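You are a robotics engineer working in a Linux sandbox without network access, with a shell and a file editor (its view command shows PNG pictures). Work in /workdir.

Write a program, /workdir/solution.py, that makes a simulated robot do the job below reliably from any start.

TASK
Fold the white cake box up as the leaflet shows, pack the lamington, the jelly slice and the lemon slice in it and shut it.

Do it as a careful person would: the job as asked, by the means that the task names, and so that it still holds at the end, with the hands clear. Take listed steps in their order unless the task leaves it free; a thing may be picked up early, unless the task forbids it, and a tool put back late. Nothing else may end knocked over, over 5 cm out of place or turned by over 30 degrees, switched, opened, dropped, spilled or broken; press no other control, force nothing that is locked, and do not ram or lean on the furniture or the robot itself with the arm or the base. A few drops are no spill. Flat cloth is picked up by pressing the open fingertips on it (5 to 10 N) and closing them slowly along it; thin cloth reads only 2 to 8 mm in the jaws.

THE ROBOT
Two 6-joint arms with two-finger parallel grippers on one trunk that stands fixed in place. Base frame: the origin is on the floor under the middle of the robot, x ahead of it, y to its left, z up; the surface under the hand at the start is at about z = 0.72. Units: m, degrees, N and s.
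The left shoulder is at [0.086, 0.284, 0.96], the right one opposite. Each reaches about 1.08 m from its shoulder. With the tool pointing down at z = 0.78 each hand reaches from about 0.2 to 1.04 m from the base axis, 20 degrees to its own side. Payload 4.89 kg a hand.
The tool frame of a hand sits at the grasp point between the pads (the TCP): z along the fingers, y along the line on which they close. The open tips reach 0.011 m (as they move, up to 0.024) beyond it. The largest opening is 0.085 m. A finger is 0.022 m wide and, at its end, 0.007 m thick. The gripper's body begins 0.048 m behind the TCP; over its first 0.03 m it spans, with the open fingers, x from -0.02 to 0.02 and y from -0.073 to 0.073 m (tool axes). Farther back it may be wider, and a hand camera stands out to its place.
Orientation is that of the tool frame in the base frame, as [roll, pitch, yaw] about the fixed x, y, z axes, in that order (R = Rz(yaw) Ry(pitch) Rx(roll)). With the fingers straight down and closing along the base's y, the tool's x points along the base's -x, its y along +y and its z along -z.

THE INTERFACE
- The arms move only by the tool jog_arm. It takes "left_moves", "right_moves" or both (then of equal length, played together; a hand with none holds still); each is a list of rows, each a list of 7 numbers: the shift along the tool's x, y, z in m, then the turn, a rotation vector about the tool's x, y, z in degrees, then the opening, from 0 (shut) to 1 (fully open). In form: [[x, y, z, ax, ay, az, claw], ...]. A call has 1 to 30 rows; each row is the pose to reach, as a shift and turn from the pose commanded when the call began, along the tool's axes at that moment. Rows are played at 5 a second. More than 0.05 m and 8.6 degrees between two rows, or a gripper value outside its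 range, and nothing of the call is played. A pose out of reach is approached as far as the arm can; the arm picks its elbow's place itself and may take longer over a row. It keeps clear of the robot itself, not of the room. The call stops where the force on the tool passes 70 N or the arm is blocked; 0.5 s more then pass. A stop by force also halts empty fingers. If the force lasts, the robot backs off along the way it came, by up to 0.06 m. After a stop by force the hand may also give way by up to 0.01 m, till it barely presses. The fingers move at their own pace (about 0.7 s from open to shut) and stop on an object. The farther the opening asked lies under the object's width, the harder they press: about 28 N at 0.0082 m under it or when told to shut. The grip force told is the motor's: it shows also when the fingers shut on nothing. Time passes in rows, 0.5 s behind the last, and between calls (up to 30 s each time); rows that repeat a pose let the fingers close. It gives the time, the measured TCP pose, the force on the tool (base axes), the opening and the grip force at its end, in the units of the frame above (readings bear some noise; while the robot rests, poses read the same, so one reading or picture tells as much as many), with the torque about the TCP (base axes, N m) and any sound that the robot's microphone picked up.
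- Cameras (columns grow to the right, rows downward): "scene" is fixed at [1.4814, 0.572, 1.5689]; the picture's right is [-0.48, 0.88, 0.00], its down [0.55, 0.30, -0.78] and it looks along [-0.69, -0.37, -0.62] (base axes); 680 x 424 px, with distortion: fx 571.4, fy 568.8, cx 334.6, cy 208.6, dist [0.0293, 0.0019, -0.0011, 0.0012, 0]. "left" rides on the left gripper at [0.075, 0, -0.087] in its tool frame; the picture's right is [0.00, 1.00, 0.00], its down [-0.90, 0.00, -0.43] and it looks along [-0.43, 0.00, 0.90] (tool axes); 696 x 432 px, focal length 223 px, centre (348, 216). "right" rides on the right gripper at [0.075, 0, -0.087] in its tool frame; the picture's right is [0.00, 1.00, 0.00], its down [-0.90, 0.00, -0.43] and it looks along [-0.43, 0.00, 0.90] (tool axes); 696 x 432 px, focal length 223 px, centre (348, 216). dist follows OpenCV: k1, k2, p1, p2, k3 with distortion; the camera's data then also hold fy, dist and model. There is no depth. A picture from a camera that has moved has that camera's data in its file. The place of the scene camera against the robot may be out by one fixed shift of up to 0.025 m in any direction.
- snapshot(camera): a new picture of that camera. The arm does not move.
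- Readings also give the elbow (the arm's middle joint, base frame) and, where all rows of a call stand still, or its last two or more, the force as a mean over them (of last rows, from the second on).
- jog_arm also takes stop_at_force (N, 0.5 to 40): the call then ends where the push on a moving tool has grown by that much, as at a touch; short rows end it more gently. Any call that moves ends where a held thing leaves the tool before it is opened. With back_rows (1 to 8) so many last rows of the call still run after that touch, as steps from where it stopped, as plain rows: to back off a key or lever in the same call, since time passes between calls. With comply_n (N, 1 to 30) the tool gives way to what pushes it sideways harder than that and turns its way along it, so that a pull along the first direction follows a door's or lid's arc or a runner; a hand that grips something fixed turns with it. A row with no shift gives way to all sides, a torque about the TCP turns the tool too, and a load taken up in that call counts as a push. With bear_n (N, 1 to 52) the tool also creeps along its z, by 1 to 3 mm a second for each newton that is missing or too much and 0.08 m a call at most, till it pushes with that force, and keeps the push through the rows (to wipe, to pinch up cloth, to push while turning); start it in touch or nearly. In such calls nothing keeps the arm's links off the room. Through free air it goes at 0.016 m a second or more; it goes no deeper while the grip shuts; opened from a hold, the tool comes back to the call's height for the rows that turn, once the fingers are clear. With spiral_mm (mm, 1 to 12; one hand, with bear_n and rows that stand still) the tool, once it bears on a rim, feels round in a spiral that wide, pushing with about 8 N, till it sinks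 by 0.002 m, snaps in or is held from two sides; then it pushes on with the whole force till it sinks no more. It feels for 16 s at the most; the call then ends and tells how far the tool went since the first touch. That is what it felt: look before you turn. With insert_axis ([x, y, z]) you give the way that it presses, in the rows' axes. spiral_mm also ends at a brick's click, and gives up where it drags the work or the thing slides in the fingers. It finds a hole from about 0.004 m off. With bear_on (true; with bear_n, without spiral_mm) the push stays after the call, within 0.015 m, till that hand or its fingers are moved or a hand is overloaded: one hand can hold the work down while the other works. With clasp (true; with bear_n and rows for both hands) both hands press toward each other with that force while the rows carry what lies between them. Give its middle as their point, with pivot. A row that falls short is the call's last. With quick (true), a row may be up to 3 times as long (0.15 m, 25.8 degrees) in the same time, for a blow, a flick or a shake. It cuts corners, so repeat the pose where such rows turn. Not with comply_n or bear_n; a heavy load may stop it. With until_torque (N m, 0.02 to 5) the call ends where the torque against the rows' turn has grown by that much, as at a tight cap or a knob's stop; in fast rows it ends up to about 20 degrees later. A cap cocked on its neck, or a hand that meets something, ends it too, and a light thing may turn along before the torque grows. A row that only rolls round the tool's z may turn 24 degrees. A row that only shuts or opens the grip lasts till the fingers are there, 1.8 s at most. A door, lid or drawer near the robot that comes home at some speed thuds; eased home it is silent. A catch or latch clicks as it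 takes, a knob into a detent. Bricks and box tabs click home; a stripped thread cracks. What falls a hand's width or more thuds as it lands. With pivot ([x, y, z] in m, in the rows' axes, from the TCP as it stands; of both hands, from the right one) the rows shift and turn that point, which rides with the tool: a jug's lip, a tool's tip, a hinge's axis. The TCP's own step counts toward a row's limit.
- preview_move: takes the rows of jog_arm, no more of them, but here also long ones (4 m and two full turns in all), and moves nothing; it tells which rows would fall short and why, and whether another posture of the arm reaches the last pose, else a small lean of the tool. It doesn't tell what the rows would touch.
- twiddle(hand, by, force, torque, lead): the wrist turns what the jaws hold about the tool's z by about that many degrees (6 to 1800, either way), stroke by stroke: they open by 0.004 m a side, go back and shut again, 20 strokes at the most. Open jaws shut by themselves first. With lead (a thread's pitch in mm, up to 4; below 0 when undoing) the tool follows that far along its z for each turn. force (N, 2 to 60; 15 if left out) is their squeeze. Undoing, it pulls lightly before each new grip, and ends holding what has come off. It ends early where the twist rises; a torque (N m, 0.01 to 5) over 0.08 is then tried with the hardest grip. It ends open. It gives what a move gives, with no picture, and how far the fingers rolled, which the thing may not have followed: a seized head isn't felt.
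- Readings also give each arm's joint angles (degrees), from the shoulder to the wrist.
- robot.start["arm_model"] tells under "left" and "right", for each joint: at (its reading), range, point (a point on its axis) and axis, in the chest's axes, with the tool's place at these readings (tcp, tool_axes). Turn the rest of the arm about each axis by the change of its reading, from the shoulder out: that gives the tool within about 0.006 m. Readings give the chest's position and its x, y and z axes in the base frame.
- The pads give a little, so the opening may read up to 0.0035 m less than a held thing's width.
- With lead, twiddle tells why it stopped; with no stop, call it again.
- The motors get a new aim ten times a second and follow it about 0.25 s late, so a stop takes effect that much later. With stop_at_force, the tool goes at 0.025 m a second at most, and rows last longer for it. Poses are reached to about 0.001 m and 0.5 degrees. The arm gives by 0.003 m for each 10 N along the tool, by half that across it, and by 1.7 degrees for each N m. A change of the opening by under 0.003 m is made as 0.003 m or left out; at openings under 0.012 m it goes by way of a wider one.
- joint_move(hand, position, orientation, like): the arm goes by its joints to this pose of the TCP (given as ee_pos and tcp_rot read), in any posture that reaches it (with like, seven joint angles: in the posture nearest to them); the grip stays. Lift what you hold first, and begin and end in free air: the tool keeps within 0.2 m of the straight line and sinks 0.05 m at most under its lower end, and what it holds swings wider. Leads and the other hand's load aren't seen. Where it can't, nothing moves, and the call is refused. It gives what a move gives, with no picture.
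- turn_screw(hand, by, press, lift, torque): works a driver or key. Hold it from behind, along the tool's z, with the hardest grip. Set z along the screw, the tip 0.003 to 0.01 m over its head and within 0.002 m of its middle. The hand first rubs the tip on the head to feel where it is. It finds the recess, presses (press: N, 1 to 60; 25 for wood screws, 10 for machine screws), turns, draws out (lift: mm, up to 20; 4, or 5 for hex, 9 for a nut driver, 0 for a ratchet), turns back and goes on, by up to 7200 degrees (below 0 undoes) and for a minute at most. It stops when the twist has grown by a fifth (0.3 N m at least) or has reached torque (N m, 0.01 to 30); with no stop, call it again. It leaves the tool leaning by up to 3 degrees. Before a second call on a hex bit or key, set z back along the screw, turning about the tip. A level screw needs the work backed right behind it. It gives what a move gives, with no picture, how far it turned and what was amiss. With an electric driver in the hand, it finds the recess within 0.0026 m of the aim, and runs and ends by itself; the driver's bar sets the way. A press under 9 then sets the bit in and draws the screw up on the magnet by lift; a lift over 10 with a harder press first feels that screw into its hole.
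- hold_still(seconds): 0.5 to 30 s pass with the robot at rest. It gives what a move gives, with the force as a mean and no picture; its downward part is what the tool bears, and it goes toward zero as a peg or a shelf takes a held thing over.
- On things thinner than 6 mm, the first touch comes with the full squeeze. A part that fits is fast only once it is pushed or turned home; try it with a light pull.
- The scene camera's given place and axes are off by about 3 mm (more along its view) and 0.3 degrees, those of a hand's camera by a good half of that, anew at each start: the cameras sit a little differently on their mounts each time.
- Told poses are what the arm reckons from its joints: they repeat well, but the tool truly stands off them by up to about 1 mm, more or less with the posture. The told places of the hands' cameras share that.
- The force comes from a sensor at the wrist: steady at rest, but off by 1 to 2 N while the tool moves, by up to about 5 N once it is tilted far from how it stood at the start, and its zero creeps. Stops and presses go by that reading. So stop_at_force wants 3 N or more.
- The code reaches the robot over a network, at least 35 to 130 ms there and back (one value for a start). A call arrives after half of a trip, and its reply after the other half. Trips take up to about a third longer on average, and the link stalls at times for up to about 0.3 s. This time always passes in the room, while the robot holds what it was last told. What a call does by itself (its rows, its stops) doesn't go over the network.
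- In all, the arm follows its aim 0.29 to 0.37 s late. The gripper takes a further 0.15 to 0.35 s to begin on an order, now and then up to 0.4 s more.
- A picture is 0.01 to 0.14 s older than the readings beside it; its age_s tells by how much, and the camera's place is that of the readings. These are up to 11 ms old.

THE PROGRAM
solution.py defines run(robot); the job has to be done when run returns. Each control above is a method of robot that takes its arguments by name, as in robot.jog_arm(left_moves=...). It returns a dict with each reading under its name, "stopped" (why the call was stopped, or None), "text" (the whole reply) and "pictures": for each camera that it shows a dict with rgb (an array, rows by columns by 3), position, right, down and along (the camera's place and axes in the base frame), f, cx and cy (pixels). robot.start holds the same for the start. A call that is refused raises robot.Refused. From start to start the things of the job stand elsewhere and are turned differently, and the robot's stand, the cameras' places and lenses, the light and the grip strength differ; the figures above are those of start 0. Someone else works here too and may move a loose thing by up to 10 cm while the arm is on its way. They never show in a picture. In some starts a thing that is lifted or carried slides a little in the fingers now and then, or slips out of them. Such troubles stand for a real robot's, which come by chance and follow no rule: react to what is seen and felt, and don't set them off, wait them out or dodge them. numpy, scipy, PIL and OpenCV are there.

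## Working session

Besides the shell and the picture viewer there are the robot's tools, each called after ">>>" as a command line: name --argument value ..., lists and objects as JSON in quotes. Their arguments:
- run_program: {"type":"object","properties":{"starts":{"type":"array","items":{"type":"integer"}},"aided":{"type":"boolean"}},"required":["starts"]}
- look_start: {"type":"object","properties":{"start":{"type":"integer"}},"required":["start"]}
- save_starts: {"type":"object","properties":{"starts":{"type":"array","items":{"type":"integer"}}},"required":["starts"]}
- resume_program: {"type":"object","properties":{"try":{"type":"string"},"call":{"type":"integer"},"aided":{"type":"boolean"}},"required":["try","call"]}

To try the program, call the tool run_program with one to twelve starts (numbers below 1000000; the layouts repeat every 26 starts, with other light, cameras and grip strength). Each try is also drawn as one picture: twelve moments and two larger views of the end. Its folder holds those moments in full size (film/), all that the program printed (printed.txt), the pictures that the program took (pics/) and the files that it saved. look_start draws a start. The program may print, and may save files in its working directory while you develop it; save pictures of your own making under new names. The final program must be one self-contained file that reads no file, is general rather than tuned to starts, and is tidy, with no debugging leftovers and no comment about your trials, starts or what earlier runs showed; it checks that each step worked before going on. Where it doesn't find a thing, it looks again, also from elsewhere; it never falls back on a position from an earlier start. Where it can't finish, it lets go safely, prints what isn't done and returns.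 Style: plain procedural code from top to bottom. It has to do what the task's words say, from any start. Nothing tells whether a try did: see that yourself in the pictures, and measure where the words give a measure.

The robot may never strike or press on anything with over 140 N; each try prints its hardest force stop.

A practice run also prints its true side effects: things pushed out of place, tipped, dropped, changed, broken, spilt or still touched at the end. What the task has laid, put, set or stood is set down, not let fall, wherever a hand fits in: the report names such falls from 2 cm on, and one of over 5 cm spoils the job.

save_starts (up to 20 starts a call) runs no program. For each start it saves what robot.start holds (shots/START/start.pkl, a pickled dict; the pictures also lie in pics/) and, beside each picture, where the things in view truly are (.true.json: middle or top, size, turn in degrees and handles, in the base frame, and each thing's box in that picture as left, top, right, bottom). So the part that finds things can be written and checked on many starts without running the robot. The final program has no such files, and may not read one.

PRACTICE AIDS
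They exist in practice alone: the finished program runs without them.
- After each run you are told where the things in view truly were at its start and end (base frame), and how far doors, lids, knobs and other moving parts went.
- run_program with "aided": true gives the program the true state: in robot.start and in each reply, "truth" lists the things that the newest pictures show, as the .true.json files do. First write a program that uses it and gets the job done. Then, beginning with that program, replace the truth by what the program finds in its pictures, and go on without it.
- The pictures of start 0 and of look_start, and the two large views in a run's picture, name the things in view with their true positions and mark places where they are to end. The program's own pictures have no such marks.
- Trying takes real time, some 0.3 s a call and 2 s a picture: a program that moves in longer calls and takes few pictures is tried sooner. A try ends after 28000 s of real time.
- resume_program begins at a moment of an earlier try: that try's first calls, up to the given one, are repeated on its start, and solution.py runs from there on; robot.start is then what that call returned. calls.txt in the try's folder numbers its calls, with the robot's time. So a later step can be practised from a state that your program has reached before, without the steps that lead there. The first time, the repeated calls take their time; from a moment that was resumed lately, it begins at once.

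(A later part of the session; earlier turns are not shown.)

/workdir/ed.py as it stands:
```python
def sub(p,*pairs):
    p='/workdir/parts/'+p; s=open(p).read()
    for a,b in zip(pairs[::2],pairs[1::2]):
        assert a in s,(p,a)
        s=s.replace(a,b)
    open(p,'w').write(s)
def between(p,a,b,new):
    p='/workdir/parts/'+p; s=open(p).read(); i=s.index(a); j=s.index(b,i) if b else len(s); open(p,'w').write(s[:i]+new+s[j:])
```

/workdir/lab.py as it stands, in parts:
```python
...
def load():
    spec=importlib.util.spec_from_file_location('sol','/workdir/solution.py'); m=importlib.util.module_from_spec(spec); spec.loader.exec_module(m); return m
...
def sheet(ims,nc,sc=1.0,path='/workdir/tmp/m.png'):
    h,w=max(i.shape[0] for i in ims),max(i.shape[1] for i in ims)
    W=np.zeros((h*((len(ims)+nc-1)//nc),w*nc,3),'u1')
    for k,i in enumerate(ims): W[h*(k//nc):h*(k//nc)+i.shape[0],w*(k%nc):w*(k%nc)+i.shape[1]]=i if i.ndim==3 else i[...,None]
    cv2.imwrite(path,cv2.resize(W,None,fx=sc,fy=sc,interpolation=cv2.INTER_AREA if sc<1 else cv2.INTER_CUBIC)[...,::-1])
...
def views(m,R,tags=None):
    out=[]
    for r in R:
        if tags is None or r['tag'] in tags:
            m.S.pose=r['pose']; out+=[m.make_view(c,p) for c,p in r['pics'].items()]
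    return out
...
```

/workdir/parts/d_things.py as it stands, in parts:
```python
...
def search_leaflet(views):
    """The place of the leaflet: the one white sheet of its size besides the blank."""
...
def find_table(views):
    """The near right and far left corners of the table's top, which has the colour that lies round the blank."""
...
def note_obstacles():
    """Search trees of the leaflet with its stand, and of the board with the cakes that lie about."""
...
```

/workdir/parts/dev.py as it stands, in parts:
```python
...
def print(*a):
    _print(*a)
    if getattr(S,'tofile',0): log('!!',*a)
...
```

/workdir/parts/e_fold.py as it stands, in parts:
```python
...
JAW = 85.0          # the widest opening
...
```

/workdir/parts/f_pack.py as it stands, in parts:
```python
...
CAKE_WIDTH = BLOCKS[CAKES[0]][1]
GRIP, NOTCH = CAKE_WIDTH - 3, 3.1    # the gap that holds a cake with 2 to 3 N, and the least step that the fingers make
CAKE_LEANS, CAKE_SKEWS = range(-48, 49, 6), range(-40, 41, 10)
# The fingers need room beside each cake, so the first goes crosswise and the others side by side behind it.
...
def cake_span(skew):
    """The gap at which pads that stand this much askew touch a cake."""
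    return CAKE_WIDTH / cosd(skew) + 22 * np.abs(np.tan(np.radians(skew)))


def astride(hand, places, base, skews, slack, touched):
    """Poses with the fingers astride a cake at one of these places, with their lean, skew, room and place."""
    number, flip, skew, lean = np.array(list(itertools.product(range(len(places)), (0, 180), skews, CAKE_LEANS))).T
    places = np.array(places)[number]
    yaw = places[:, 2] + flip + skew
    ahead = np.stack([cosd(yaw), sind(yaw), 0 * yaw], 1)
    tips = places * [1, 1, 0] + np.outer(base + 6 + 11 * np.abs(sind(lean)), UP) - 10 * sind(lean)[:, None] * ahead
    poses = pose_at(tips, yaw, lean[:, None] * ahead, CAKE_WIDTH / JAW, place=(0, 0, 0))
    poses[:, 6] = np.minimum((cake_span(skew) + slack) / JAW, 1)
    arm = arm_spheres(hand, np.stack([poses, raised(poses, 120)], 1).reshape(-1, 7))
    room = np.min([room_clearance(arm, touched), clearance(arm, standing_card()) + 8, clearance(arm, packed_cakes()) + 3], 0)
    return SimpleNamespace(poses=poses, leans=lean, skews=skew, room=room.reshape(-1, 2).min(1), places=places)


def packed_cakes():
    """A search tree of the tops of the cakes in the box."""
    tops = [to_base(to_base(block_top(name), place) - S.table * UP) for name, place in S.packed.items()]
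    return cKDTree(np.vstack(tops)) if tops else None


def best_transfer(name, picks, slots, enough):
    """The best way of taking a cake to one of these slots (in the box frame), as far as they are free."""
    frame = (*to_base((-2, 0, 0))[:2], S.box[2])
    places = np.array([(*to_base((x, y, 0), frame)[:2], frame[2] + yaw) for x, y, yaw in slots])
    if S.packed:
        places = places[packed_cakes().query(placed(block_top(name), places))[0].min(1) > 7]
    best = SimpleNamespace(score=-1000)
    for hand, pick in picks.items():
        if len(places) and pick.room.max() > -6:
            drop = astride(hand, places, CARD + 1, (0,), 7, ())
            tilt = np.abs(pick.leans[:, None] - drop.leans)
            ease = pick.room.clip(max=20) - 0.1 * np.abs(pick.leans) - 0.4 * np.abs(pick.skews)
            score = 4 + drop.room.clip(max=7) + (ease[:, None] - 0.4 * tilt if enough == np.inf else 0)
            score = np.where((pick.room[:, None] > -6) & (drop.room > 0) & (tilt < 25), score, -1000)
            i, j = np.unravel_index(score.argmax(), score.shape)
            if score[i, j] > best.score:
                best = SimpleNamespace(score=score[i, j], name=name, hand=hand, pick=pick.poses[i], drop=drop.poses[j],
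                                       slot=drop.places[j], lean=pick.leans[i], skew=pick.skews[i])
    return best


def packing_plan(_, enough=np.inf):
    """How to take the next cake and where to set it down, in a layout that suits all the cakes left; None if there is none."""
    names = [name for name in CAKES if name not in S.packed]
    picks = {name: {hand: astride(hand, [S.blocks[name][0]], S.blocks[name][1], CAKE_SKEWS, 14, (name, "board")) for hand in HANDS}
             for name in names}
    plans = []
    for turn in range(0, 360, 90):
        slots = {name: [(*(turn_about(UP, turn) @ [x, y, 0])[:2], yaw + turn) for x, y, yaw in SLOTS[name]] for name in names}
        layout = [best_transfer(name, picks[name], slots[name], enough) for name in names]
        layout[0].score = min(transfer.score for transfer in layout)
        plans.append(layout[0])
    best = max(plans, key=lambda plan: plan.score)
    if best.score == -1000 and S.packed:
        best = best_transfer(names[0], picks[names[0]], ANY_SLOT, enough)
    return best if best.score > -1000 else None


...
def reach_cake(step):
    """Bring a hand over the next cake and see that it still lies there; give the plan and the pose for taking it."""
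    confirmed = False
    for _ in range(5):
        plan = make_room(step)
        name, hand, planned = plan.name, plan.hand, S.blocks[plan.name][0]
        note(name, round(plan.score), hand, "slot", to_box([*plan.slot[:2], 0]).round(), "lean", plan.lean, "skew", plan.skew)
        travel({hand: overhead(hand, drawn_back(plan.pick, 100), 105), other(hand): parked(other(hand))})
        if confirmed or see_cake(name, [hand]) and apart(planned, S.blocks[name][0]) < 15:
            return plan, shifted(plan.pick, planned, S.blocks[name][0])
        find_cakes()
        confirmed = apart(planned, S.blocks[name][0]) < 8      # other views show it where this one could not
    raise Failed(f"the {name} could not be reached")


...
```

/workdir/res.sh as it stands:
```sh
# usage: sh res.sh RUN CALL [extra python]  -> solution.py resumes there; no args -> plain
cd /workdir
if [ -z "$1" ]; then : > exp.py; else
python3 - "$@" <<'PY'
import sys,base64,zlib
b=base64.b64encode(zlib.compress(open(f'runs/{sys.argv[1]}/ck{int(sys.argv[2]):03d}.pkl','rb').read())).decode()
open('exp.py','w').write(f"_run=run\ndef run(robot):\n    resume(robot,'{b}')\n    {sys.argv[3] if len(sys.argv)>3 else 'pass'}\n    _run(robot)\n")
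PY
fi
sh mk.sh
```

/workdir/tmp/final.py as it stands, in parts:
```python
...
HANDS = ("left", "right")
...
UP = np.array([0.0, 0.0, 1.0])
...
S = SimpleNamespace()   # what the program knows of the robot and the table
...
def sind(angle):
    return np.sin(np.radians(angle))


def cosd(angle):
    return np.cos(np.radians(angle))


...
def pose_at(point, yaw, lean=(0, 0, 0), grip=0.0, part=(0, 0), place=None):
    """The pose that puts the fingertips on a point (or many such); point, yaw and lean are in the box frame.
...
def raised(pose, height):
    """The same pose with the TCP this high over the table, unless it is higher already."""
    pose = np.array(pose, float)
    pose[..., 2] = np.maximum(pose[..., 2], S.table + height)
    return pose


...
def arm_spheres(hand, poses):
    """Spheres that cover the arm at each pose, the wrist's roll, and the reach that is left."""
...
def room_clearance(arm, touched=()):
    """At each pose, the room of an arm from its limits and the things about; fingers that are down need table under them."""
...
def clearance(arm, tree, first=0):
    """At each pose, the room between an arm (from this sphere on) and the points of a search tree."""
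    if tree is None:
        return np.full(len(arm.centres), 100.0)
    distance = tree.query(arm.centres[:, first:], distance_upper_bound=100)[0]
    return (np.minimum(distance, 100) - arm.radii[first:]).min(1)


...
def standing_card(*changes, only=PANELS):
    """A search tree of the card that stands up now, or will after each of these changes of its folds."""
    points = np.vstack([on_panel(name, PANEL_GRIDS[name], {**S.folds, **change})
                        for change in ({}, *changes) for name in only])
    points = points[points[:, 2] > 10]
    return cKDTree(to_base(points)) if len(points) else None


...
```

```bash
cd /workdir && cat runs/049_start126/printed.txt; ls runs/049_start126/pics/*.png | sed 's/.*\///' | tail -32 | tr '\n' ' '; grep -v "jog_arm$\|snapshot$\|hold_still$" runs/049_start126/calls.txt | tail -5; ls runs/049_start126; cat parts/f_room.py | head -108; grep -n "def room_clearance" -A22 parts/b_arm.py;  grep -n "def arm_spheres" -B32 -A32 parts/b_arm.py
```

```text
cakes: the fingers met something at the lemon slice
The box is folded, packed and shut.
246_left.png 247_right.png 252_right.png 267_left.png 269_left.png 270_right.png 275_left.png 289_left.png 291_left.png 292_right.png 297_right.png 311_right.png 314_right.png 331_left.png 332_right.png 339_right.png 344_right.png 367_left.png 368_right.png 374_right.png 376_right.png 377_scene.png 379_right.png 385_right.png 388_right.png 406_left.png 407_right.png 413_right.png 415_left.png 416_right.png 421_right.png 434_right.png calls.txt
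film
film.png
pics
printed.txt
solution.py


# ---------------------------------------------------------------- making room

def grabs():
    """Poses that take the box along: a pinch on a standing side or, while there is none, a press on its floor."""
    poses = []
    for lean, side, skew in itertools.product((0, 20, -20, 35, -35, 45, -45), SIDE.values(), (90, -90)):
        name = f"{side} side"
        _, crease, outward, _ = PANELS[name]
        if S.folds.get(name, 0) > 65:
            point = on_panel(name, crease + (WALL - 15) * heading(outward)[:2], S.folds)
            poses.append(pose_at(point, outward + skew, lean * heading(outward + 90) + (90 - S.folds[name]) * heading(outward)))
    if poses:
        return np.array(poses), True
    costs, poses = presses([(0, -40, 0)])
    return poses[costs.argsort(), 0], False


def way_room(places):
    """At each place of the box, its room from the things about, the robot and the table's edge."""
    points = placed(np.vstack([on_panel(name, PANEL_GRIDS[name][::9], S.folds) for name in PANELS]), places)
    floor = placed(on_panel("floor", PANELS["floor"][3], {}), places)
    room = [tree.query(points, distance_upper_bound=80)[0].min(1) - 20 for tree in S.obstacles.values()]
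    return np.min(room + [on_table(points).min(1) + 120, on_table(floor).min(1) + 10, points[..., 0].min(1) - 200], 0)


def plan_move(goal):
    """The hand and the pose with which the box can be slid straight to this place, or None."""
    places = np.linspace(S.box, goal, int(apart(S.box, goal) / 25) + 2)
    room = way_room(places)
    poses, pinch = grabs()
    if room.min() < min(room[0] - 1, 0) or not pinch and goal[2] != S.box[2]:
        return None
    best = (3, None)
    for hand in HANDS:
        aside = arm_spheres(other(hand), parked(other(hand)))
        for pose in poses:
            path = [shifted(pose, S.box, place) for place in places]
            arm = arm_spheres(hand, [raised(path[0], 120), *path, raised(path[-1], 120)])
            room = min(path_clearance(arm).min(), mutual_clearance(arm, aside).min(), 20,
                       clearance(arm, standing_card(), FINGER_SPHERES)[:2].min() + 10)
            if room > best[0]:
                best = (room, (hand, pose, pinch))
            if room == 20:
                break
    return best[1]


def steps_with_room(name, place):
    """How many steps in a row, from this one on, the hands would have room for with the box at this place."""
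    box, folds, count = S.box, dict(S.folds), 0
    S.box = place
    for later in list(STEPS)[list(STEPS).index(name):]:
        choice = STEPS[later].plan(later, 8)
        if choice is None or choice.score < 8:
            break
        set_folds(STEPS[later].after)
        count += 1
    S.box, S.folds = box, {}
    set_folds(folds)
    return count


def better_place(name):
    """The place to slide the box to so that most steps have room, with the way to do it; None if there is none."""
    places = place_grid((640, 0, S.box[2]), (240, 360, 120), (30, 40, 15))
    places = places[way_room(places) > 0]
    cost = np.linalg.norm(places[:, :2] - (540, 0), axis=1) + 0.25 * apart(S.box, places)
    best, left, effort = (0, None), len(STEPS) - list(STEPS).index(name), 0
    for place in places[cost.argsort()]:
        if best[0] == left or effort > (150 if best[0] else 700):
            break
        if way_room(np.linspace(S.box, place, 8)).min() < min(way_room(S.box[None])[0] - 1, 0):
            continue
        count = steps_with_room(name, place)
        effort += count + 1
        move = plan_move(place) if count > best[0] else None
        if move:
            best = (count, (place, *move))
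    note("better place", name, S.box, best[0], "of", left, effort, best[1] and best[1][:2])
    return best[1]


def slide_box(goal, hand, pose, pinch):
    """Slide the box over the table to the goal, unless it turns out to have been moved already."""
    planned = S.box
    travel({hand: with_gap(raised(pose, 115), 26 * pinch), other(hand): parked(other(hand))})
    if not see_box([hand]):
        find_box()
        return
    if apart(planned, S.box) > 10:
        return
    pose = shifted(pose, planned, S.box)
    stroke(hand, [with_gap(raised(pose, 115), 26 * pinch)])
    touched = stroke(hand, [with_gap(pose, 26) if pinch else pose + [0, 0, 5, 0, 0, 0, 0]], stop_at_force=6)
    pose[2] -= 0 if pinch else 4
    if not touched:
        stroke(hand, [pose] * 4, step=2.0)
    if touched or pinch and not 1.5 < gap_of(hand) < 6:
        raise Failed("the box could not be taken along")
    start, S.box = S.box, goal
    stroke(hand, [shifted(pose, start, place) for place in np.linspace(start, goal, 12)], step=12.0)
    stroke(hand, [with_gap(S.pose[hand], 26 * pinch)] * 3)
    glide([{hand: raised(S.pose[hand], S.over)}])
    if not (pinch and see_box([hand])):
        find_box()

81:def room_clearance(arm, touched=()):
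82-    """At each pose, the room of an arm from its limits and the things about; fingers that are down need table under them."""
83-    tips = arm.centres[:, [0, len(FINGERS_SHUT)]]
84-    room = [4 * (171 - np.abs(arm.roll)), arm.spare - 8,
85-            (arm.centres[:, FINGER_SPHERES:, 2] - arm.radii[FINGER_SPHERES:]).min(1) - S.table - 10,
86-            ((arm.centres[..., ::2] - STAND).max(2) - arm.radii)[:, :HAND_SPHERES].min(1),
87-            np.where(tips[..., 2] < S.table + 20, on_table(tips) - 10, 100).min(1)]
88-    return np.min(room + [clearance(arm, tree) for name, tree in S.obstacles.items() if name not in touched], 0)
89-
90-
91-def path_clearance(arm):
92-    """The same along a path, on which the wrist cannot roll through its stop."""
93-    return np.where(np.abs(np.diff(arm.roll, prepend=arm.roll[0])) > 180, -100.0, room_clearance(arm))
94-
95-
96-def clearance(arm, tree, first=0):
97-    """At each pose, the room between an arm (from this sphere on) and the points of a search tree."""
98-    if tree is None:
99-        return np.full(len(arm.centres), 100.0)
100-    distance = tree.query(arm.centres[:, first:], distance_upper_bound=100)[0]
101-    return (np.minimum(distance, 100) - arm.radii[first:]).min(1)
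102-
103-
2-
3-# ---------------------------------------------------------------- the arms' shape
4-
5-# Spheres (x, y, z, radius) in the tool frame: the fingers shut and open, then the rigid rest.
6-FINGERS_SHUT = np.array([[0, 2, 12, 12], [0, 4, -6, 13], [0, 15, -25, 18], [0, 28, -45, 21], [0, 42, -65, 22]], float)
7-FINGERS_OPEN = np.array([[0, 46, 0, 12], [0, 48, -18, 13], [0, 55, -36, 18], [0, 54, -56, 21], [0, 50, -78, 22]], float)
8-HAND_BODY = np.array([[0, 0, -72, 28], [0, 12, -100, 37], [0, -12, -100, 37], [0, 0, -135, 42], [0, 0, -170, 42],
9-                      [0, 0, -205, 42], [0, 0, -242, 50], [0, 0, -265, 50], [82, 0, -100, 27], [52, 0, -120, 18],
10-                      [-46, 0, -84, 27], [-46, 0, -116, 27], [-40, 0, -178, 14]], float)
11-STAND = (184.0, 830.0)      # a hand keeps ahead of this x or over this z, to be clear of the beam that carries the arms
12-FINGER_SPHERES = 2 * len(FINGERS_SHUT)
13-HAND_SPHERES = FINGER_SPHERES + len(HAND_BODY)
14-
15-
16-def read_arm_model(start):
17-    """The link lengths and the shoulder of each arm, from the robot's own model."""
18-    S.arm = {}
19-    for hand in HANDS:
20-        model = start["arm_model"][hand]
21-        point = 1000 * (np.array(model["point"]) @ np.array(start["chest axes"]) + start["chest position"])
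22-        tcp = 1000 * (np.array(model["tcp"]) @ np.array(start["chest axes"]) + start["chest position"])
23-        across = np.array(model["axis"][1]) @ np.array(start["chest axes"])
24-        offsets = (point - point[0]) @ across
25-        flat = point - np.outer(offsets, across)
26-        wrist = np.array(model["axis"][5]) @ np.array(start["chest axes"])
27-        neck = abs((point[6] - point[5]) @ wrist)
28-        centre = point[5] + wrist * ((point[6] - point[5]) @ wrist)
29-        S.arm[hand] = SimpleNamespace(
30-            base=point[0], offsets=offsets, neck=neck, tool=np.linalg.norm(tcp - centre),
31-            upper=np.linalg.norm(flat[3] - flat[1]), fore=np.linalg.norm(flat[4] - flat[3]))
32-
33-
34:def arm_spheres(hand, poses):
35-    """Spheres that cover the arm at each pose, the wrist's roll, and the reach that is left."""
36-    arm = S.arm[hand]
37-    poses = np.atleast_2d(poses)
38-    axes = tool_axes(poses)
39-    x, z = axes[:, :, 0], axes[:, :, 2]
40-    centre = poses[:, :3] - arm.tool * z
41-    span = centre - arm.base
42-    radius = np.maximum(np.hypot(span[:, 0], span[:, 1]), 1.2 * abs(arm.offsets[5]))
43-    swing = np.arctan2(span[:, 1], span[:, 0]) - np.arcsin(arm.offsets[5] / radius)
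44-    ahead = np.stack([np.cos(swing), np.sin(swing), 0 * swing], 1)
45-    across = np.cross(UP, ahead)
46-    neck = np.cross(z, across)
47-    neck /= np.linalg.norm(neck, axis=1, keepdims=True)
48-    knuckle = centre - arm.neck * neck
49-    wrist = knuckle + (arm.offsets[4] - arm.offsets[5]) * across
50-    roll = np.degrees(np.arctan2(np.sum(np.cross(neck, x) * z, 1), -np.sum(neck * x, 1)))
51-    out, high = np.sum((wrist - arm.base) * ahead, 1), wrist[:, 2] - arm.base[2]
52-    stretch = np.hypot(out, high)
53-    rise = np.arctan2(high, out) + np.arccos(np.clip(
54-        (arm.upper ** 2 + stretch ** 2 - arm.fore ** 2) / (2 * arm.upper * stretch), -1, 1))
55-    elbow = arm.base + arm.upper * (np.cos(rise)[:, None] * ahead + np.sin(rise)[:, None] * UP)
56-    grip = poses[:, 6, None, None]
57-    fingers = FINGERS_SHUT * (1 - grip) + FINGERS_OPEN * grip
58-    local = np.concatenate([fingers, fingers * [1, -1, 1, 1], np.broadcast_to(HAND_BODY, (len(poses), *HAND_BODY.shape))], 1)
59-    centres = [poses[:, None, :3] + np.einsum("nij,nkj->nki", axes, local[:, :, :3])]
60-    radii = list(local[0, :, 3])
61-    outward = np.sign(arm.offsets[4] - arm.offsets[5]) * across
62-    for a, b, count, size in ((centre, knuckle - 20 * neck, 4, 52), (knuckle, wrist + 20 * outward, 5, 53),
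63-                              (wrist, elbow + arm.offsets[3] * across, 9, 55),
64-                              (elbow + arm.offsets[1] * across, arm.base + arm.offsets[1] * across, 7, 72)):
65-        share = np.linspace(0, 1, count)[None, :, None]
66-        centres.append(a[:, None] * (1 - share) + b[:, None] * share)
```

```bash
cd /workdir && python3 - <<'E'
import cv2,glob,lab,os
fs=[f'runs/049_start126/pics/{k}.png' for k in '344_right 374_right 376_right 377_scene 379_right 385_right 388_right 413_right 018_scene'.split()]
lab.sheet([cv2.imread(f)[...,::-1] for f in fs],3,0.9)
E
sed -n '375,392p' runs/049_start126/calls.txt | tr '\n' ';'; grep -h "lemon slice [-0-9]\|jelly slice [-0-9]\|lamington [-0-9]" runs/04[3-8]*/log.txt | grep -v see | awk '{print $0}' | sed 's/^[0-9]* //' | awk '{s=($2=="slice")?$3:$2; if (s<12) print}' | head -30
```

```text
375 845.8 s snapshot;376 847.8 s jog_arm;377 853.2 s jog_arm;378 859.2 s jog_arm;379 860.7 s jog_arm;380 864.2 s jog_arm;381 868.0 s jog_arm;382 872.6 s hold_still;383 875.8 s jog_arm;384 877.5 s jog_arm;385 879.9 s jog_arm;386 884.4 s jog_arm;387 884.4 s snapshot;388 891.0 s jog_arm;lamington -6 left slot [  -2.   31. -720.] lean -24 skew 0 tilt 0
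jelly slice -8 left slot [ -33.  -34. -720.] lean -36 skew 0 tilt 0
lemon slice -4 left slot [  29.  -34. -720.] lean 42 skew -20 tilt 0
lamington 5 right slot [  29.   28. -720.] lean 18 skew 0 tilt 0
lamington 4 right slot [  -2.   31. -720.] lean -18 skew 0 tilt 0
jelly slice 5 right slot [ -33.  -34. -720.] lean -30 skew -40 tilt 0
jelly slice 5 left slot [ -33.  -34. -720.] lean -6 skew 0 tilt 0
lamington -6 right slot [  26.  -31. -720.] lean -24 skew 0 tilt 0
lamington -7 right slot [  26.  -31. -720.] lean 42 skew -20 tilt 0
lamington -7 right slot [  26.  -31. -720.] lean 42 skew -20 tilt 0
lamington -7 right slot [  26.  -31. -720.] lean 42 skew -20 tilt 0
lamington -7 right slot [  26.  -31. -720.] lean 42 skew -20 tilt 0
jelly slice -13 right slot [  29.   34. -720.] lean 48 skew 10 tilt 0
jelly slice -7 right slot [  29.   34. -720.] lean 48 skew 0 tilt 0
lemon slice -7 left slot [ -33.   34. -720.] lean -30 skew -40 tilt 0
lemon slice 6 left slot [ -33.   34. -720.] lean -36 skew -30 tilt 0
lemon slice 10 left slot [ -33.   34. -720.] lean -36 skew -20 tilt 0
lemon slice 9 left slot [ -33.   34. -720.] lean -36 skew -20 tilt 0
lemon slice 2 left slot [ -33.   34. -720.] lean -36 skew -40 tilt 0
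lemon slice 11 left slot [ -33.   34. -720.] lean -36 skew -20 tilt 0
lemon slice 9 left slot [ -33.   34. -720.] lean -36 skew -20 tilt 0
lemon slice -9 left slot [ -33.   34. -720.] lean -36 skew -40 tilt 0
lemon slice 9 left slot [ -33.   34. -720.] lean -36 skew -10 tilt 0
lemon slice 10 left slot [ -33.   34. -720.] lean -36 skew -20 tilt 0
lemon slice 9 left slot [ -33.   34. -720.] lean -36 skew -20 tilt 0
lemon slice -1 left slot [ -33.   34. -720.] lean -36 skew -40 tilt 0
lemon slice -1 left slot [ -33.   34. -720.] lean -36 skew -40 tilt 0
lemon slice 9 left slot [ -33.   34. -720.] lean -36 skew -20 tilt 0
lemon slice -5 left slot [ -33.   34. -720.] lean -36 skew -40 tilt 0
lemon slice -3 left slot [ -33.   34. -720.] lean -36 skew -40 tilt 0
```

View /workdir/tmp/m.png

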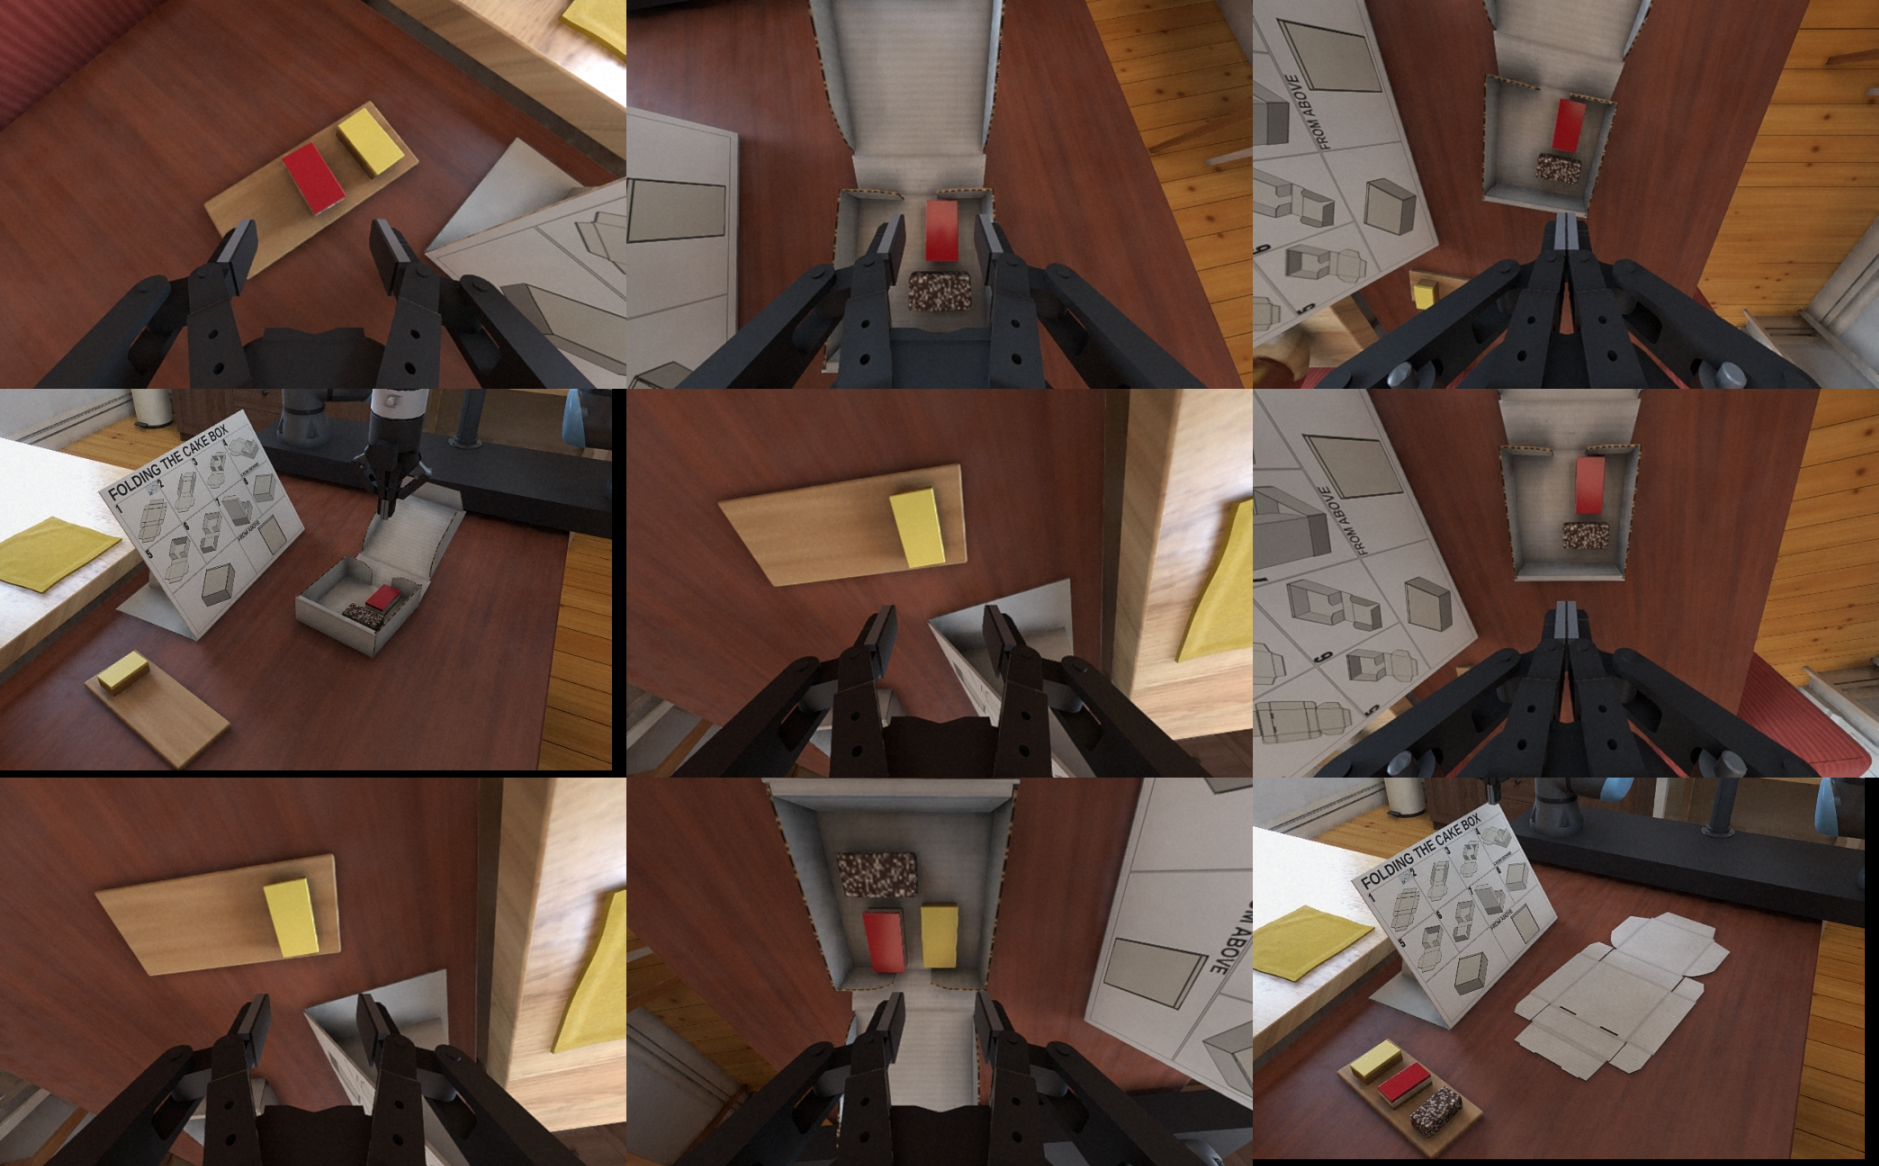

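```bash
cd /workdir && cat > tmp/pk2.py <<'E'
import sys; sys.path.insert(0,'/workdir'); sys.path.insert(0,'/workdir/tmp')
import lab,world,svreg,glob,numpy as np
m=lab.load(); S=m.S; np.set_printoptions(precision=0,suppress=True,linewidth=220)
done=set()
for f in sorted(glob.glob('tmp/sv_*.pkl'))[::-1]:
    n=int(f.split('start')[1][:-4])%26
    if n in done or (len(sys.argv)>1 and str(n) not in sys.argv[1:]): continue
    done.add(n); V,true=svreg.views(m,f); S.corners=m.find_table(V); S.leaflet,_=m.search_leaflet(V); S.box=np.array([400,0,0.]); S.folds={}
    s=f'{n:2d} '
    for name in m.CAKES:
        m.note_obstacles()
        for hand in m.HANDS:
            p=m.astride(hand,[true[name][0]],10,m.CAKE_SKEWS,14,(name,'board'))
            arm=m.arm_spheres(hand,np.stack([p.poses,m.raised(p.poses,120)],1).reshape(-1,7))
            leaf=m.clearance(arm,S.obstacles['leaflet']).reshape(-1,2).min(1); rest=np.minimum(m.room_clearance(arm,(name,'board','leaflet')).reshape(-1,2).min(1),20)
            k=np.minimum(leaf,rest).argmax(); k2=np.minimum(leaf-8,rest).argmax()
            s+=f'| {name[:3]} {hand[0]} {leaf[k]:.0f},{rest[k]:.0f}' +(f' ({leaf[k2]:.0f},{rest[k2]:.0f} lean {p.leans[k2]} skew {p.skews[k2]})' if -15<min(leaf[k],rest[k])<12 else '')+' '
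        S.packed[name]=np.zeros(3)*0+[0,0,0]
    print(s,flush=True)
E
OMP_NUM_THREADS=1 python3 tmp/pk2.py
```

```text
24 | lam l 28,13 | lam r -38,-42 | jel l 28,16 | jel r -46,-42 | lem l 28,20 | lem r -49,-76 
22 | lam l 28,-29 | lam r 16,15 | jel l 28,-54 | jel r 28,20 | lem l 26,-84 | lem r -1,2 (2,-1 lean -6 skew -20) 
13 | lam l 28,16 | lam r 28,20 | jel l 28,16 | jel r 28,15 | lem l 28,20 | lem r 28,15 
12 | lam l 28,15 | lam r -49,-52 | jel l 28,19 | jel r -47,-17 | lem l 28,20 | lem r -19,20 
11 | lam l 28,19 | lam r 28,18 | jel l 28,17 | jel r 28,15 | lem l 28,20 | lem r 28,20 
 9 | lam l 28,16 | lam r 28,-0 (28,-0 lean -48 skew -40) | jel l 28,19 | jel r 28,13 | lem l 28,20 | lem r 28,20 
 7 | lam l 28,20 | lam r -29,-27 | jel l 28,15 | jel r -32,-73 | lem l 28,20 | lem r -19,-138 
 4 | lam l 28,16 | lam r -30,-30 | jel l 28,15 | jel r -20,-30 | lem l 28,20 | lem r -9,-47 
 2 | lam l 28,16 | lam r -12,-53 | jel l 28,19 | jel r 1,0 (1,0 lean 48 skew 40) | lem l 28,20 | lem r 28,20 
 1 | lam l 28,12 (28,12 lean -48 skew -10) | lam r -31,-30 | jel l 28,15 | jel r 6,9 (6,9 lean -42 skew 20) | lem l 28,18 | lem r 14,20 
 0 | lam l 28,15 | lam r 16,5 (16,5 lean 48 skew 40) | jel l 28,19 | jel r 28,10 (28,10 lean 30 skew 20) | lem l 28,20 | lem r 28,20 
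 5 | lam l 28,15 | lam r 28,13 | jel l 28,20 | jel r 28,17 | lem l 28,20 | lem r 28,20 
20 | lam l 28,15 | lam r 28,-0 (28,-0 lean -48 skew 40) | jel l 28,19 | jel r 28,10 (28,10 lean -36 skew 20) | lem l 28,20 | lem r 28,20 
19 | lam l 28,20 | lam r 28,20 | jel l 28,15 | jel r 28,13 | lem l 28,20 | lem r 28,-11 (28,-11 lean -48 skew 40) 
 8 | lam l 28,13 | lam r -40,-48 | jel l 28,16 | jel r -28,-32 | lem l 28,20 | lem r 10,-21 
 3 | lam l 28,-39 | lam r 8,8 (8,8 lean -48 skew -20) | jel l 28,2 (28,2 lean 48 skew -30) | jel r 9,8 (15,6 lean 48 skew 0) | lem l 28,20 | lem r -10,-9 (3,-17 lean -48 skew 0) 
18 | lam l 28,17 | lam r 28,9 (28,9 lean 30 skew 40) | jel l 28,19 | jel r 28,16 | lem l 28,20 | lem r 28,20 
25 | lam l 28,13 | lam r 11,13 (28,9 lean 36 skew -20) | jel l 28,16 | jel r 28,16 | lem l 28,20 | lem r 28,20 
23 | lam l 28,14 | lam r -12,2 (-12,2 lean -48 skew -10) | jel l 28,20 | jel r -14,16 (-14,16 lean 42 skew 0) | lem l 28,10 (28,10 lean 42 skew -40) | lem r -22,20 
21 | lam l 28,20 | lam r 28,20 | jel l 28,18 | jel r 28,15 | lem l 28,20 | lem r 28,20 
16 | lam l 28,19 | lam r 17,11 (27,11 lean 42 skew -20) | jel l 28,19 | jel r -2,5 (-2,5 lean 48 skew -40) | lem l 28,20 | lem r -47,-64 
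15 | lam l 28,19 | lam r 28,20 | jel l 28,19 | jel r 28,19 | lem l 28,20 | lem r 28,20 
14 | lam l 28,16 | lam r -48,-49 | jel l 28,19 | jel r -31,3 | lem l 28,20 | lem r 7,20 (7,20 lean 42 skew 10) 
10 | lam l 28,14 | lam r 28,14 | jel l 28,19 | jel r 28,16 | lem l 28,2 (28,2 lean 48 skew -30) | lem r 28,20 
 6 | lam l 28,19 | lam r 28,15 | jel l 28,18 | jel r 28,16 | lem l 28,20 | lem r 28,20 
```

```bash
cd /workdir && cat >> tmp/pk2.py <<'E'
if len(sys.argv)>1:
    print(S.leaflet,true['lemon slice'],S.corners)
    o=[]
    for skew in range(-40,41,10):
      for lean in range(-48,49,3):
        m.CAKE_LEANS=[lean]
        p=m.astride('right',[true[name][0]],10,(skew,),14,(name,'board'))
        for q in p.poses:
            arm=m.arm_spheres('right',[q,m.raised(q,120)]); d=S.obstacles['leaflet'].query(arm.centres)[0]-arm.radii
            o.append((min(d.min(),arm.spare.min()),skew,lean,q[3]%360,d.min(1),d.argmin(1),arm.spare,arm.roll))
    for x in sorted(o,key=lambda x:-x[0])[:24]: print(*[np.round(v) for v in x])
E
python3 tmp/pk2.py 22; sed -n 66,80p parts/b_arm.py; grep -n "def travel" -B45 -A48 parts/b_arm.py
```

```text
22 | lam l 28,-29 | lam r 16,15 | jel l 28,-54 | jel r 28,20 | lem l 26,-84 | lem r -1,2 (2,-1 lean -6 skew -20) 
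[ 603. -361.   88.] (array([ 943., -319.,  167.]), 10) [[ 150. -500.]
 [1300.  290.]]
4.0 -40 -9 127.0 [ 4. 42.] [29 42] [15.  6.] [-49. -49.]
4.0 -40 9 307.0 [ 4. 42.] [29 42] [15.  6.] [131. 131.]
2.0 -20 -6 147.0 [ 2. 47.] [33 40] [16.  7.] [-30. -30.]
2.0 -20 6 327.0 [ 2. 47.] [33 40] [16.  7.] [150. 150.]
1.0 -30 -9 137.0 [10. 18.] [29 40] [10.  1.] [-39. -39.]
1.0 -30 9 317.0 [10. 18.] [29 40] [10.  1.] [141. 141.]
-1.0 -30 -6 137.0 [-1. 53.] [29 42] [19. 10.] [-40. -40.]
-1.0 -30 6 317.0 [-1. 53.] [29 42] [19. 10.] [140. 140.]
-1.0 -40 12 307.0 [14. 12.] [29 40] [ 8. -1.] [132. 132.]
-1.0 -40 -12 127.0 [14. 12.] [29 40] [ 8. -1.] [-48. -48.]
-1.0 -10 -6 157.0 [-1. 36.] [33 40] [13.  4.] [-20. -20.]
-1.0 -10 6 337.0 [-1. 36.] [33 40] [13.  4.] [160. 160.]
-4.0 0 -6 167.0 [-4. 25.] [33 40] [11.  2.] [-10. -10.]
-4.0 0 6 347.0 [-4. 25.] [33 40] [11.  2.] [170. 170.]
-5.0 -40 -6 127.0 [-5. 58.] [29 42] [23. 14.] [-49. -49.]
-5.0 -40 6 307.0 [-5. 58.] [29 42] [23. 14.] [131. 131.]
-5.0 -20 -9 147.0 [5. 6.] [35 40] [ 4. -5.] [-29. -29.]
-5.0 -20 9 327.0 [5. 6.] [35 40] [ 4. -5.] [151. 151.]
-6.0 0 3 347.0 [-6. 56.] [33 33] [24. 16.] [169. 169.]
-6.0 0 -3 167.0 [-6. 56.] [33 33] [24. 16.] [-11. -11.]
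-6.0 -10 -3 157.0 [-6. 57.] [29 33] [25. 17.] [-21. -21.]
-6.0 -10 3 337.0 [-6. 57.] [29 33] [25. 17.] [159. 159.]
-7.0 10 6 357.0 [-7. 15.] [33 40] [10.  1.] [179. 179.]
-7.0 10 -6 177.0 [-7. 15.] [33 40] [10.  1.] [-1. -1.]
        centres.append(a[:, None] * (1 - share) + b[:, None] * share)
        radii += [size] * count
    spare = np.minimum(arm.upper + arm.fore - stretch, stretch - 180)
    return SimpleNamespace(centres=np.concatenate(centres, 1), radii=np.array(radii), roll=roll,
                           spare=spare, swing=np.degrees(swing))


def unwound(hand, path):
    """The path with its yaw written so that plain interpolation keeps the wrist's roll in range."""
    path = np.array(path, float, ndmin=2)
    arm = arm_spheres(hand, path)
    path[:, 3] += 360 * np.round((arm.swing + 180 + arm.roll - path[:, 3]) / 360)
    return path


261-def overhead(hand, pose, height):
262-    """The pose raised to this height, and drawn toward the shoulder where it would be out of reach up there."""
263-    pose = raised(pose, height)
264-    short = 30 - arm_spheres(hand, pose).spare[0]
265-    if short > 0 and pose[0] > 450:
266-        pose[:3] += 1.1 * short * heading(bearing(S.arm[hand].base - pose[:3]))
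267-    return pose
268-
269-
270-def routes(start, goals, low):
271-    """Ways to these goals, the low and simple ones first; a hand without a goal stays where it is."""
272-    for height in (*low, S.over, S.over + 100, max(S.over + 150, 380)):
273-        lifted = {hand: overhead(hand, start[hand], height) for hand in goals}
274-        above = {hand: overhead(hand, goals[hand], height) for hand in goals}
275-        yield [lifted, above, goals]
276-        for a, b in (HANDS, HANDS[::-1]) if len(goals) == 2 else ():
277-            yield [lifted, {a: above[a]}, {b: above[b]}, goals]
278-
279-
280-def stagings(goals):
281-    """Orders in which to reach these goals: at once, one hand after the other, or by way of the parking places."""
282-    yield [goals]
283-    for count in range(len(goals) + 1):
284-        for aside, order in itertools.product(itertools.permutations(goals, count), itertools.permutations(goals)):
285-            yield [{hand: parked(hand)} for hand in aside] + [{hand: goals[hand]} for hand in order]
286-
287-
288-def least_tight(options):
289-    """The first of these (dip, route) that has room enough, or else the least tight."""
290-    best = (np.inf, None)
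291-    for option in options:
292-        best = min(best, option, key=lambda entry: entry[0])
293-        if best[0] < 5:
294-            break
295-    return best
296-
297-
298-def route_through(stages, low):
299-    start, legs = dict(S.pose), []
300-    for goals in stages:
301-        legs += least_tight((route_dip(start, route), route) for route in routes(start, goals, low))[1]
302-        start.update(goals)
303-    return route_dip(S.pose, legs), legs
304-
305-
306:def travel(goals, *low, speed=42.0):
307-    """Bring one hand or both to these poses, over the box and clear of each other and the leaflet."""
308-    resync(goals)
309-    goals = {hand: unwound(hand, goal)[0] for hand, goal in goals.items()}
310-    dip, route = least_tight(route_through(stages, low) for stages in stagings(goals))
311-    if dip > 5 or len(route) > 4:
312-        note("travel dip", dip, len(route))
313-    if dip > 18:
314-        raise Failed("no free way for the hands")
315-    glide(route, speed)
316-    resync(goals)
```

```bash
cd /workdir && grep -n "def pose_at" -A14 parts/*.py | cut -d- -f3- ; python3 - <<'E'
from ed import *
between('f_pack.py','def astride(','def packed_cakes','''def astride(hand, places, base, skews, cants, slack, touched):
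    """Poses with the fingers astride a cake at one of these places, with their lean along it, skew, cant, room and place."""
    number, flip, skew, cant, lean = np.array(list(itertools.product(range(len(places)), (0, 180), skews, cants, CAKE_LEANS))).T
    places = np.array(places)[number]
    yaw = places[:, 2] + flip + skew
    ahead = np.stack([cosd(yaw), sind(yaw), 0 * yaw], 1)
    height = base + 6 + 11 * np.abs(sind(lean)) + 25 * np.abs(sind(cant))
    tips = places * [1, 1, 0] + np.outer(height, UP) - 10 * sind(lean)[:, None] * ahead
    poses = pose_at(tips, yaw, lean[:, None] * ahead + cant[:, None] * np.cross(UP, ahead), CAKE_WIDTH / JAW, place=(0, 0, 0))
    poses[:, 6] = np.minimum((cake_span(skew) + slack) / JAW, 1)
    arm = arm_spheres(hand, np.stack([poses, raised(poses, 120)], 1).reshape(-1, 7))
    room = np.min([room_clearance(arm, touched), clearance(arm, standing_card()) + 8, clearance(arm, packed_cakes()) + 3], 0)
    return SimpleNamespace(poses=poses, leans=lean, skews=skew, cants=cant, room=room.reshape(-1, 2).min(1), places=places)


''')
sub('f_pack.py','CAKE_LEANS, CAKE_SKEWS = range(-48, 49, 6), range(-40, 41, 10)','CAKE_LEANS, CAKE_SKEWS, CAKE_CANTS = range(-48, 49, 6), range(-40, 41, 10), (0, -6, 6)',
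 'CARD + 1, (0,), 7, ())','CARD + 1, (0,), (0,), 7, ())',
 '0.4 * np.abs(pick.skews)','0.4 * np.abs(pick.skews) - 1.5 * np.abs(pick.cants)',
 '''    picks = {name: {hand: astride(hand, [S.blocks[name][0]], S.blocks[name][1], CAKE_SKEWS, 14, (name, "board")) for hand in HANDS}
             for name in names}''','''    picks = {name: {hand: astride(hand, [S.blocks[name][0]], S.blocks[name][1], CAKE_SKEWS, CAKE_CANTS, 14, (name, "board"))
                    for hand in HANDS} for name in names}''',
 'lean=pick.leans[i], skew=pick.skews[i])','lean=pick.leans[i], skew=pick.skews[i])',
 '"skew", plan.skew)','"skew", plan.skew, "pick", plan.pick)')
E
sh res.sh; cat > tmp/pk3.py <<'E'
import sys; sys.path.insert(0,'/workdir'); sys.path.insert(0,'/workdir/tmp')
import lab,world,svreg,glob,numpy as np
m=lab.load(); S=m.S; np.set_printoptions(precision=0,suppress=True,linewidth=220)
done=set()
for f in sorted(glob.glob('tmp/sv_*.pkl'))[::-1]:
    n=int(f.split('start')[1][:-4])%26
    if n in done or (len(sys.argv)>1 and str(n) not in sys.argv[1:]): continue
    done.add(n); V,true=svreg.views(m,f); S.corners=m.find_table(V); S.leaflet,_=m.search_leaflet(V); S.box=np.array([400,0,0.]); S.folds={}
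    s=f'{n:2d} '
    for name in m.CAKES:
        m.note_obstacles()
        for hand in m.HANDS:
            p=m.astride(hand,[true[name][0]],10,m.CAKE_SKEWS,m.CAKE_CANTS,14,(name,'board'))
            k=(p.room.clip(max=20)-.1*abs(p.leans)-.4*abs(p.skews)-1.5*abs(p.cants)).argmax()
            if p.room[k]>-6: s+=f'| {name[:3]} {hand[0]} {p.room[k]:.0f} ({p.leans[k]},{p.skews[k]},{p.cants[k]}) '
        S.packed[name]=np.zeros(3)
    print(s,flush=True)
E
python3 tmp/pk3.py 22 3 23 10
```

```text
parts/a_head.py:99:def pose_at(point, yaw, lean=(0, 0, 0), grip=0.0, part=(0, 0), place=None):
    """The pose that puts the fingertips on a point (or many such); point, yaw and lean are in the box frame.

    part is the spot of the fingertips that is meant, along the tool's x and y from their middle.
    """
    turn = (S.box if place is None else place)[2]
    pose = np.zeros((*np.shape(yaw), 7))
    pose[..., 3], pose[..., 6] = np.add(yaw, turn), grip
    pose[..., 4:6] = (np.asarray(lean, float) @ turn_about(UP, turn).T)[..., :2]
    pose[..., :3] = to_base(point, place) - tool_axes(pose) @ [part[0], part[1], tip_reach(grip)]
    return pose


def raised(pose, height):
    """The same pose with the TCP this high over the table, unless it is higher already."""
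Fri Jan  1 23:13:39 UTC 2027
22 | lam r 15 (18,0,0) | jel r 17 (-48,-30,0) 
 3 | lam r 8 (-48,-20,0) | jel l -1 (48,-20,0) | jel r 6 (48,0,0) | lem l 19 (42,-10,0) 
23 | lam l 14 (24,0,0) | jel l 16 (36,0,0) | lem l 6 (48,-20,0) 
10 | lam l 14 (30,0,0) | lam r 14 (36,0,0) | jel l 14 (42,0,0) | jel r 16 (-24,0,0) | lem l -2 (48,-20,0) | lem r 23 (18,-10,0) 
```

```bash
cd /workdir && cat >> tmp/pk3.py <<'E'
if sys.argv[1:]==['22']:
    p=m.astride('right',[true[name][0]],10,m.CAKE_SKEWS,range(-12,13,3),14,(name,'board'))
    for c in range(-12,13,3):
        for k in sorted(np.flatnonzero((p.cants==c)&(np.cos(np.radians(p.poses[:,3]))<0)),key=lambda k:-p.room[k])[:3]:
            q=p.poses[k]; arm=m.arm_spheres('right',[q,m.raised(q,120)]); d=S.obstacles['leaflet'].query(arm.centres)[0]-arm.radii
            print(c,p.leans[k],p.skews[k],round(p.room[k]),q[3:6],d.min(1),d.argmin(1),arm.spare,arm.centres[0,[26,29,33,40]].tolist() if 0 else '')
    print(arm.centres[0,23:43].round())
E
python3 tmp/pk3.py 22
```

```text
22 | lam r 15 (18,0,0) | jel r 17 (-48,-30,0) 
-12 42 -40 -2 [127. -16.  41.] [-2. 32.] [31 31] [61. 61.] 
-12 48 -40 -2 [127. -19.  46.] [-2. 33.] [31 31] [65. 68.] 
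-12 36 -40 -5 [127. -12.  36.] [-5. 30.] [31 31] [55. 53.] 
-9 48 -40 -9 [127. -22.  44.] [-9. 26.] [31 31] [75. 78.] 
-9 42 -40 -10 [127. -18.  39.] [-10.  25.] [31 31] [72. 72.] 
-9 36 -40 -12 [127. -14.  34.] [-12.  22.] [31 31] [66. 64.] 
-6 48 -40 -17 [127. -24.  42.] [-17.  18.] [31 31] [84. 88.] 
-6 0 -40 -18 [127.   5.   4.] [-18.  29.] [33 40] [12.  4.] 
-6 42 -40 -18 [127. -20.  37.] [-18.  17.] [31 31] [82. 83.] 
-3 -6 -40 -6 [127.   6.  -3.] [ 1. 23.] [33 40] [10.  2.] 
-3 -6 -30 -9 [137.   6.  -2.] [-2.  2.] [33 40] [ 8. -1.] 
-3 -6 -20 -11 [147.   7.  -1.] [-6.  0.] [33 40] [ 6. -3.] 
0 -6 -30 -1 [137.   4.  -4.] [-1. 53.] [29 42] [19. 10.] 
0 -6 -20 -1 [147.   5.  -3.] [ 2. 47.] [33 40] [16.  7.] 
0 -6 -10 -4 [157.   6.  -2.] [-1. 36.] [33 40] [13.  4.] 
3 -12 -40 2 [127.   5. -11.] [ 2. 45.] [28 42] [20. 11.] 
3 -6 -10 -1 [157.   4.  -5.] [-1. 53.] [29 42] [20. 11.] 
3 -6 0 -1 [167.   5.  -4.] [ 3. 46.] [29 42] [16.  7.] 
6 -12 -30 1 [137.   5. -13.] [ 1. 46.] [28 42] [21. 13.] 
6 -6 0 1 [167.   4.  -7.] [ 1. 50.] [29 42] [20. 11.] 
6 -18 -40 -1 [127.   6. -18.] [-1. 30.] [26 42] [16.  8.] 
9 -12 -20 3 [147.   5. -14.] [ 3. 41.] [28 42] [19. 11.] 
9 0 40 1 [207.   4.  -8.] [ 1. 40.] [29 18] [21. 13.] 
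9 -6 0 0 [167.   4. -10.] [-0. 53.] [28 43] [24. 16.] 
12 -6 10 1 [177.   5. -12.] [ 5. 39.] [28 42] [17.  9.] 
12 0 40 -1 [207.   5. -11.] [ 8. 37.] [28 42] [15.  7.] 
12 -12 -10 -2 [157.   6. -16.] [ 5. 28.] [26 42] [14.  6.] 
[[ 970. -390.  996.]
 [ 931. -385. 1002.]
 [ 891. -381. 1008.]
 [ 852. -376. 1013.]
 [ 872. -378. 1010.]
 [ 867. -415. 1010.]
 [ 863. -451. 1010.]
 [ 859. -488. 1010.]
 [ 855. -524. 1010.]
 [ 857. -504. 1010.]
 [ 809. -499. 1017.]
 [ 761. -493. 1023.]
 [ 712. -488. 1029.]
 [ 664. -482. 1036.]
 [ 616. -477. 1042.]
 [ 567. -471. 1048.]
 [ 519. -466. 1055.]
 [ 471. -460. 1061.]
 [ 486. -330. 1061.]
 [ 418. -322. 1044.]]
```

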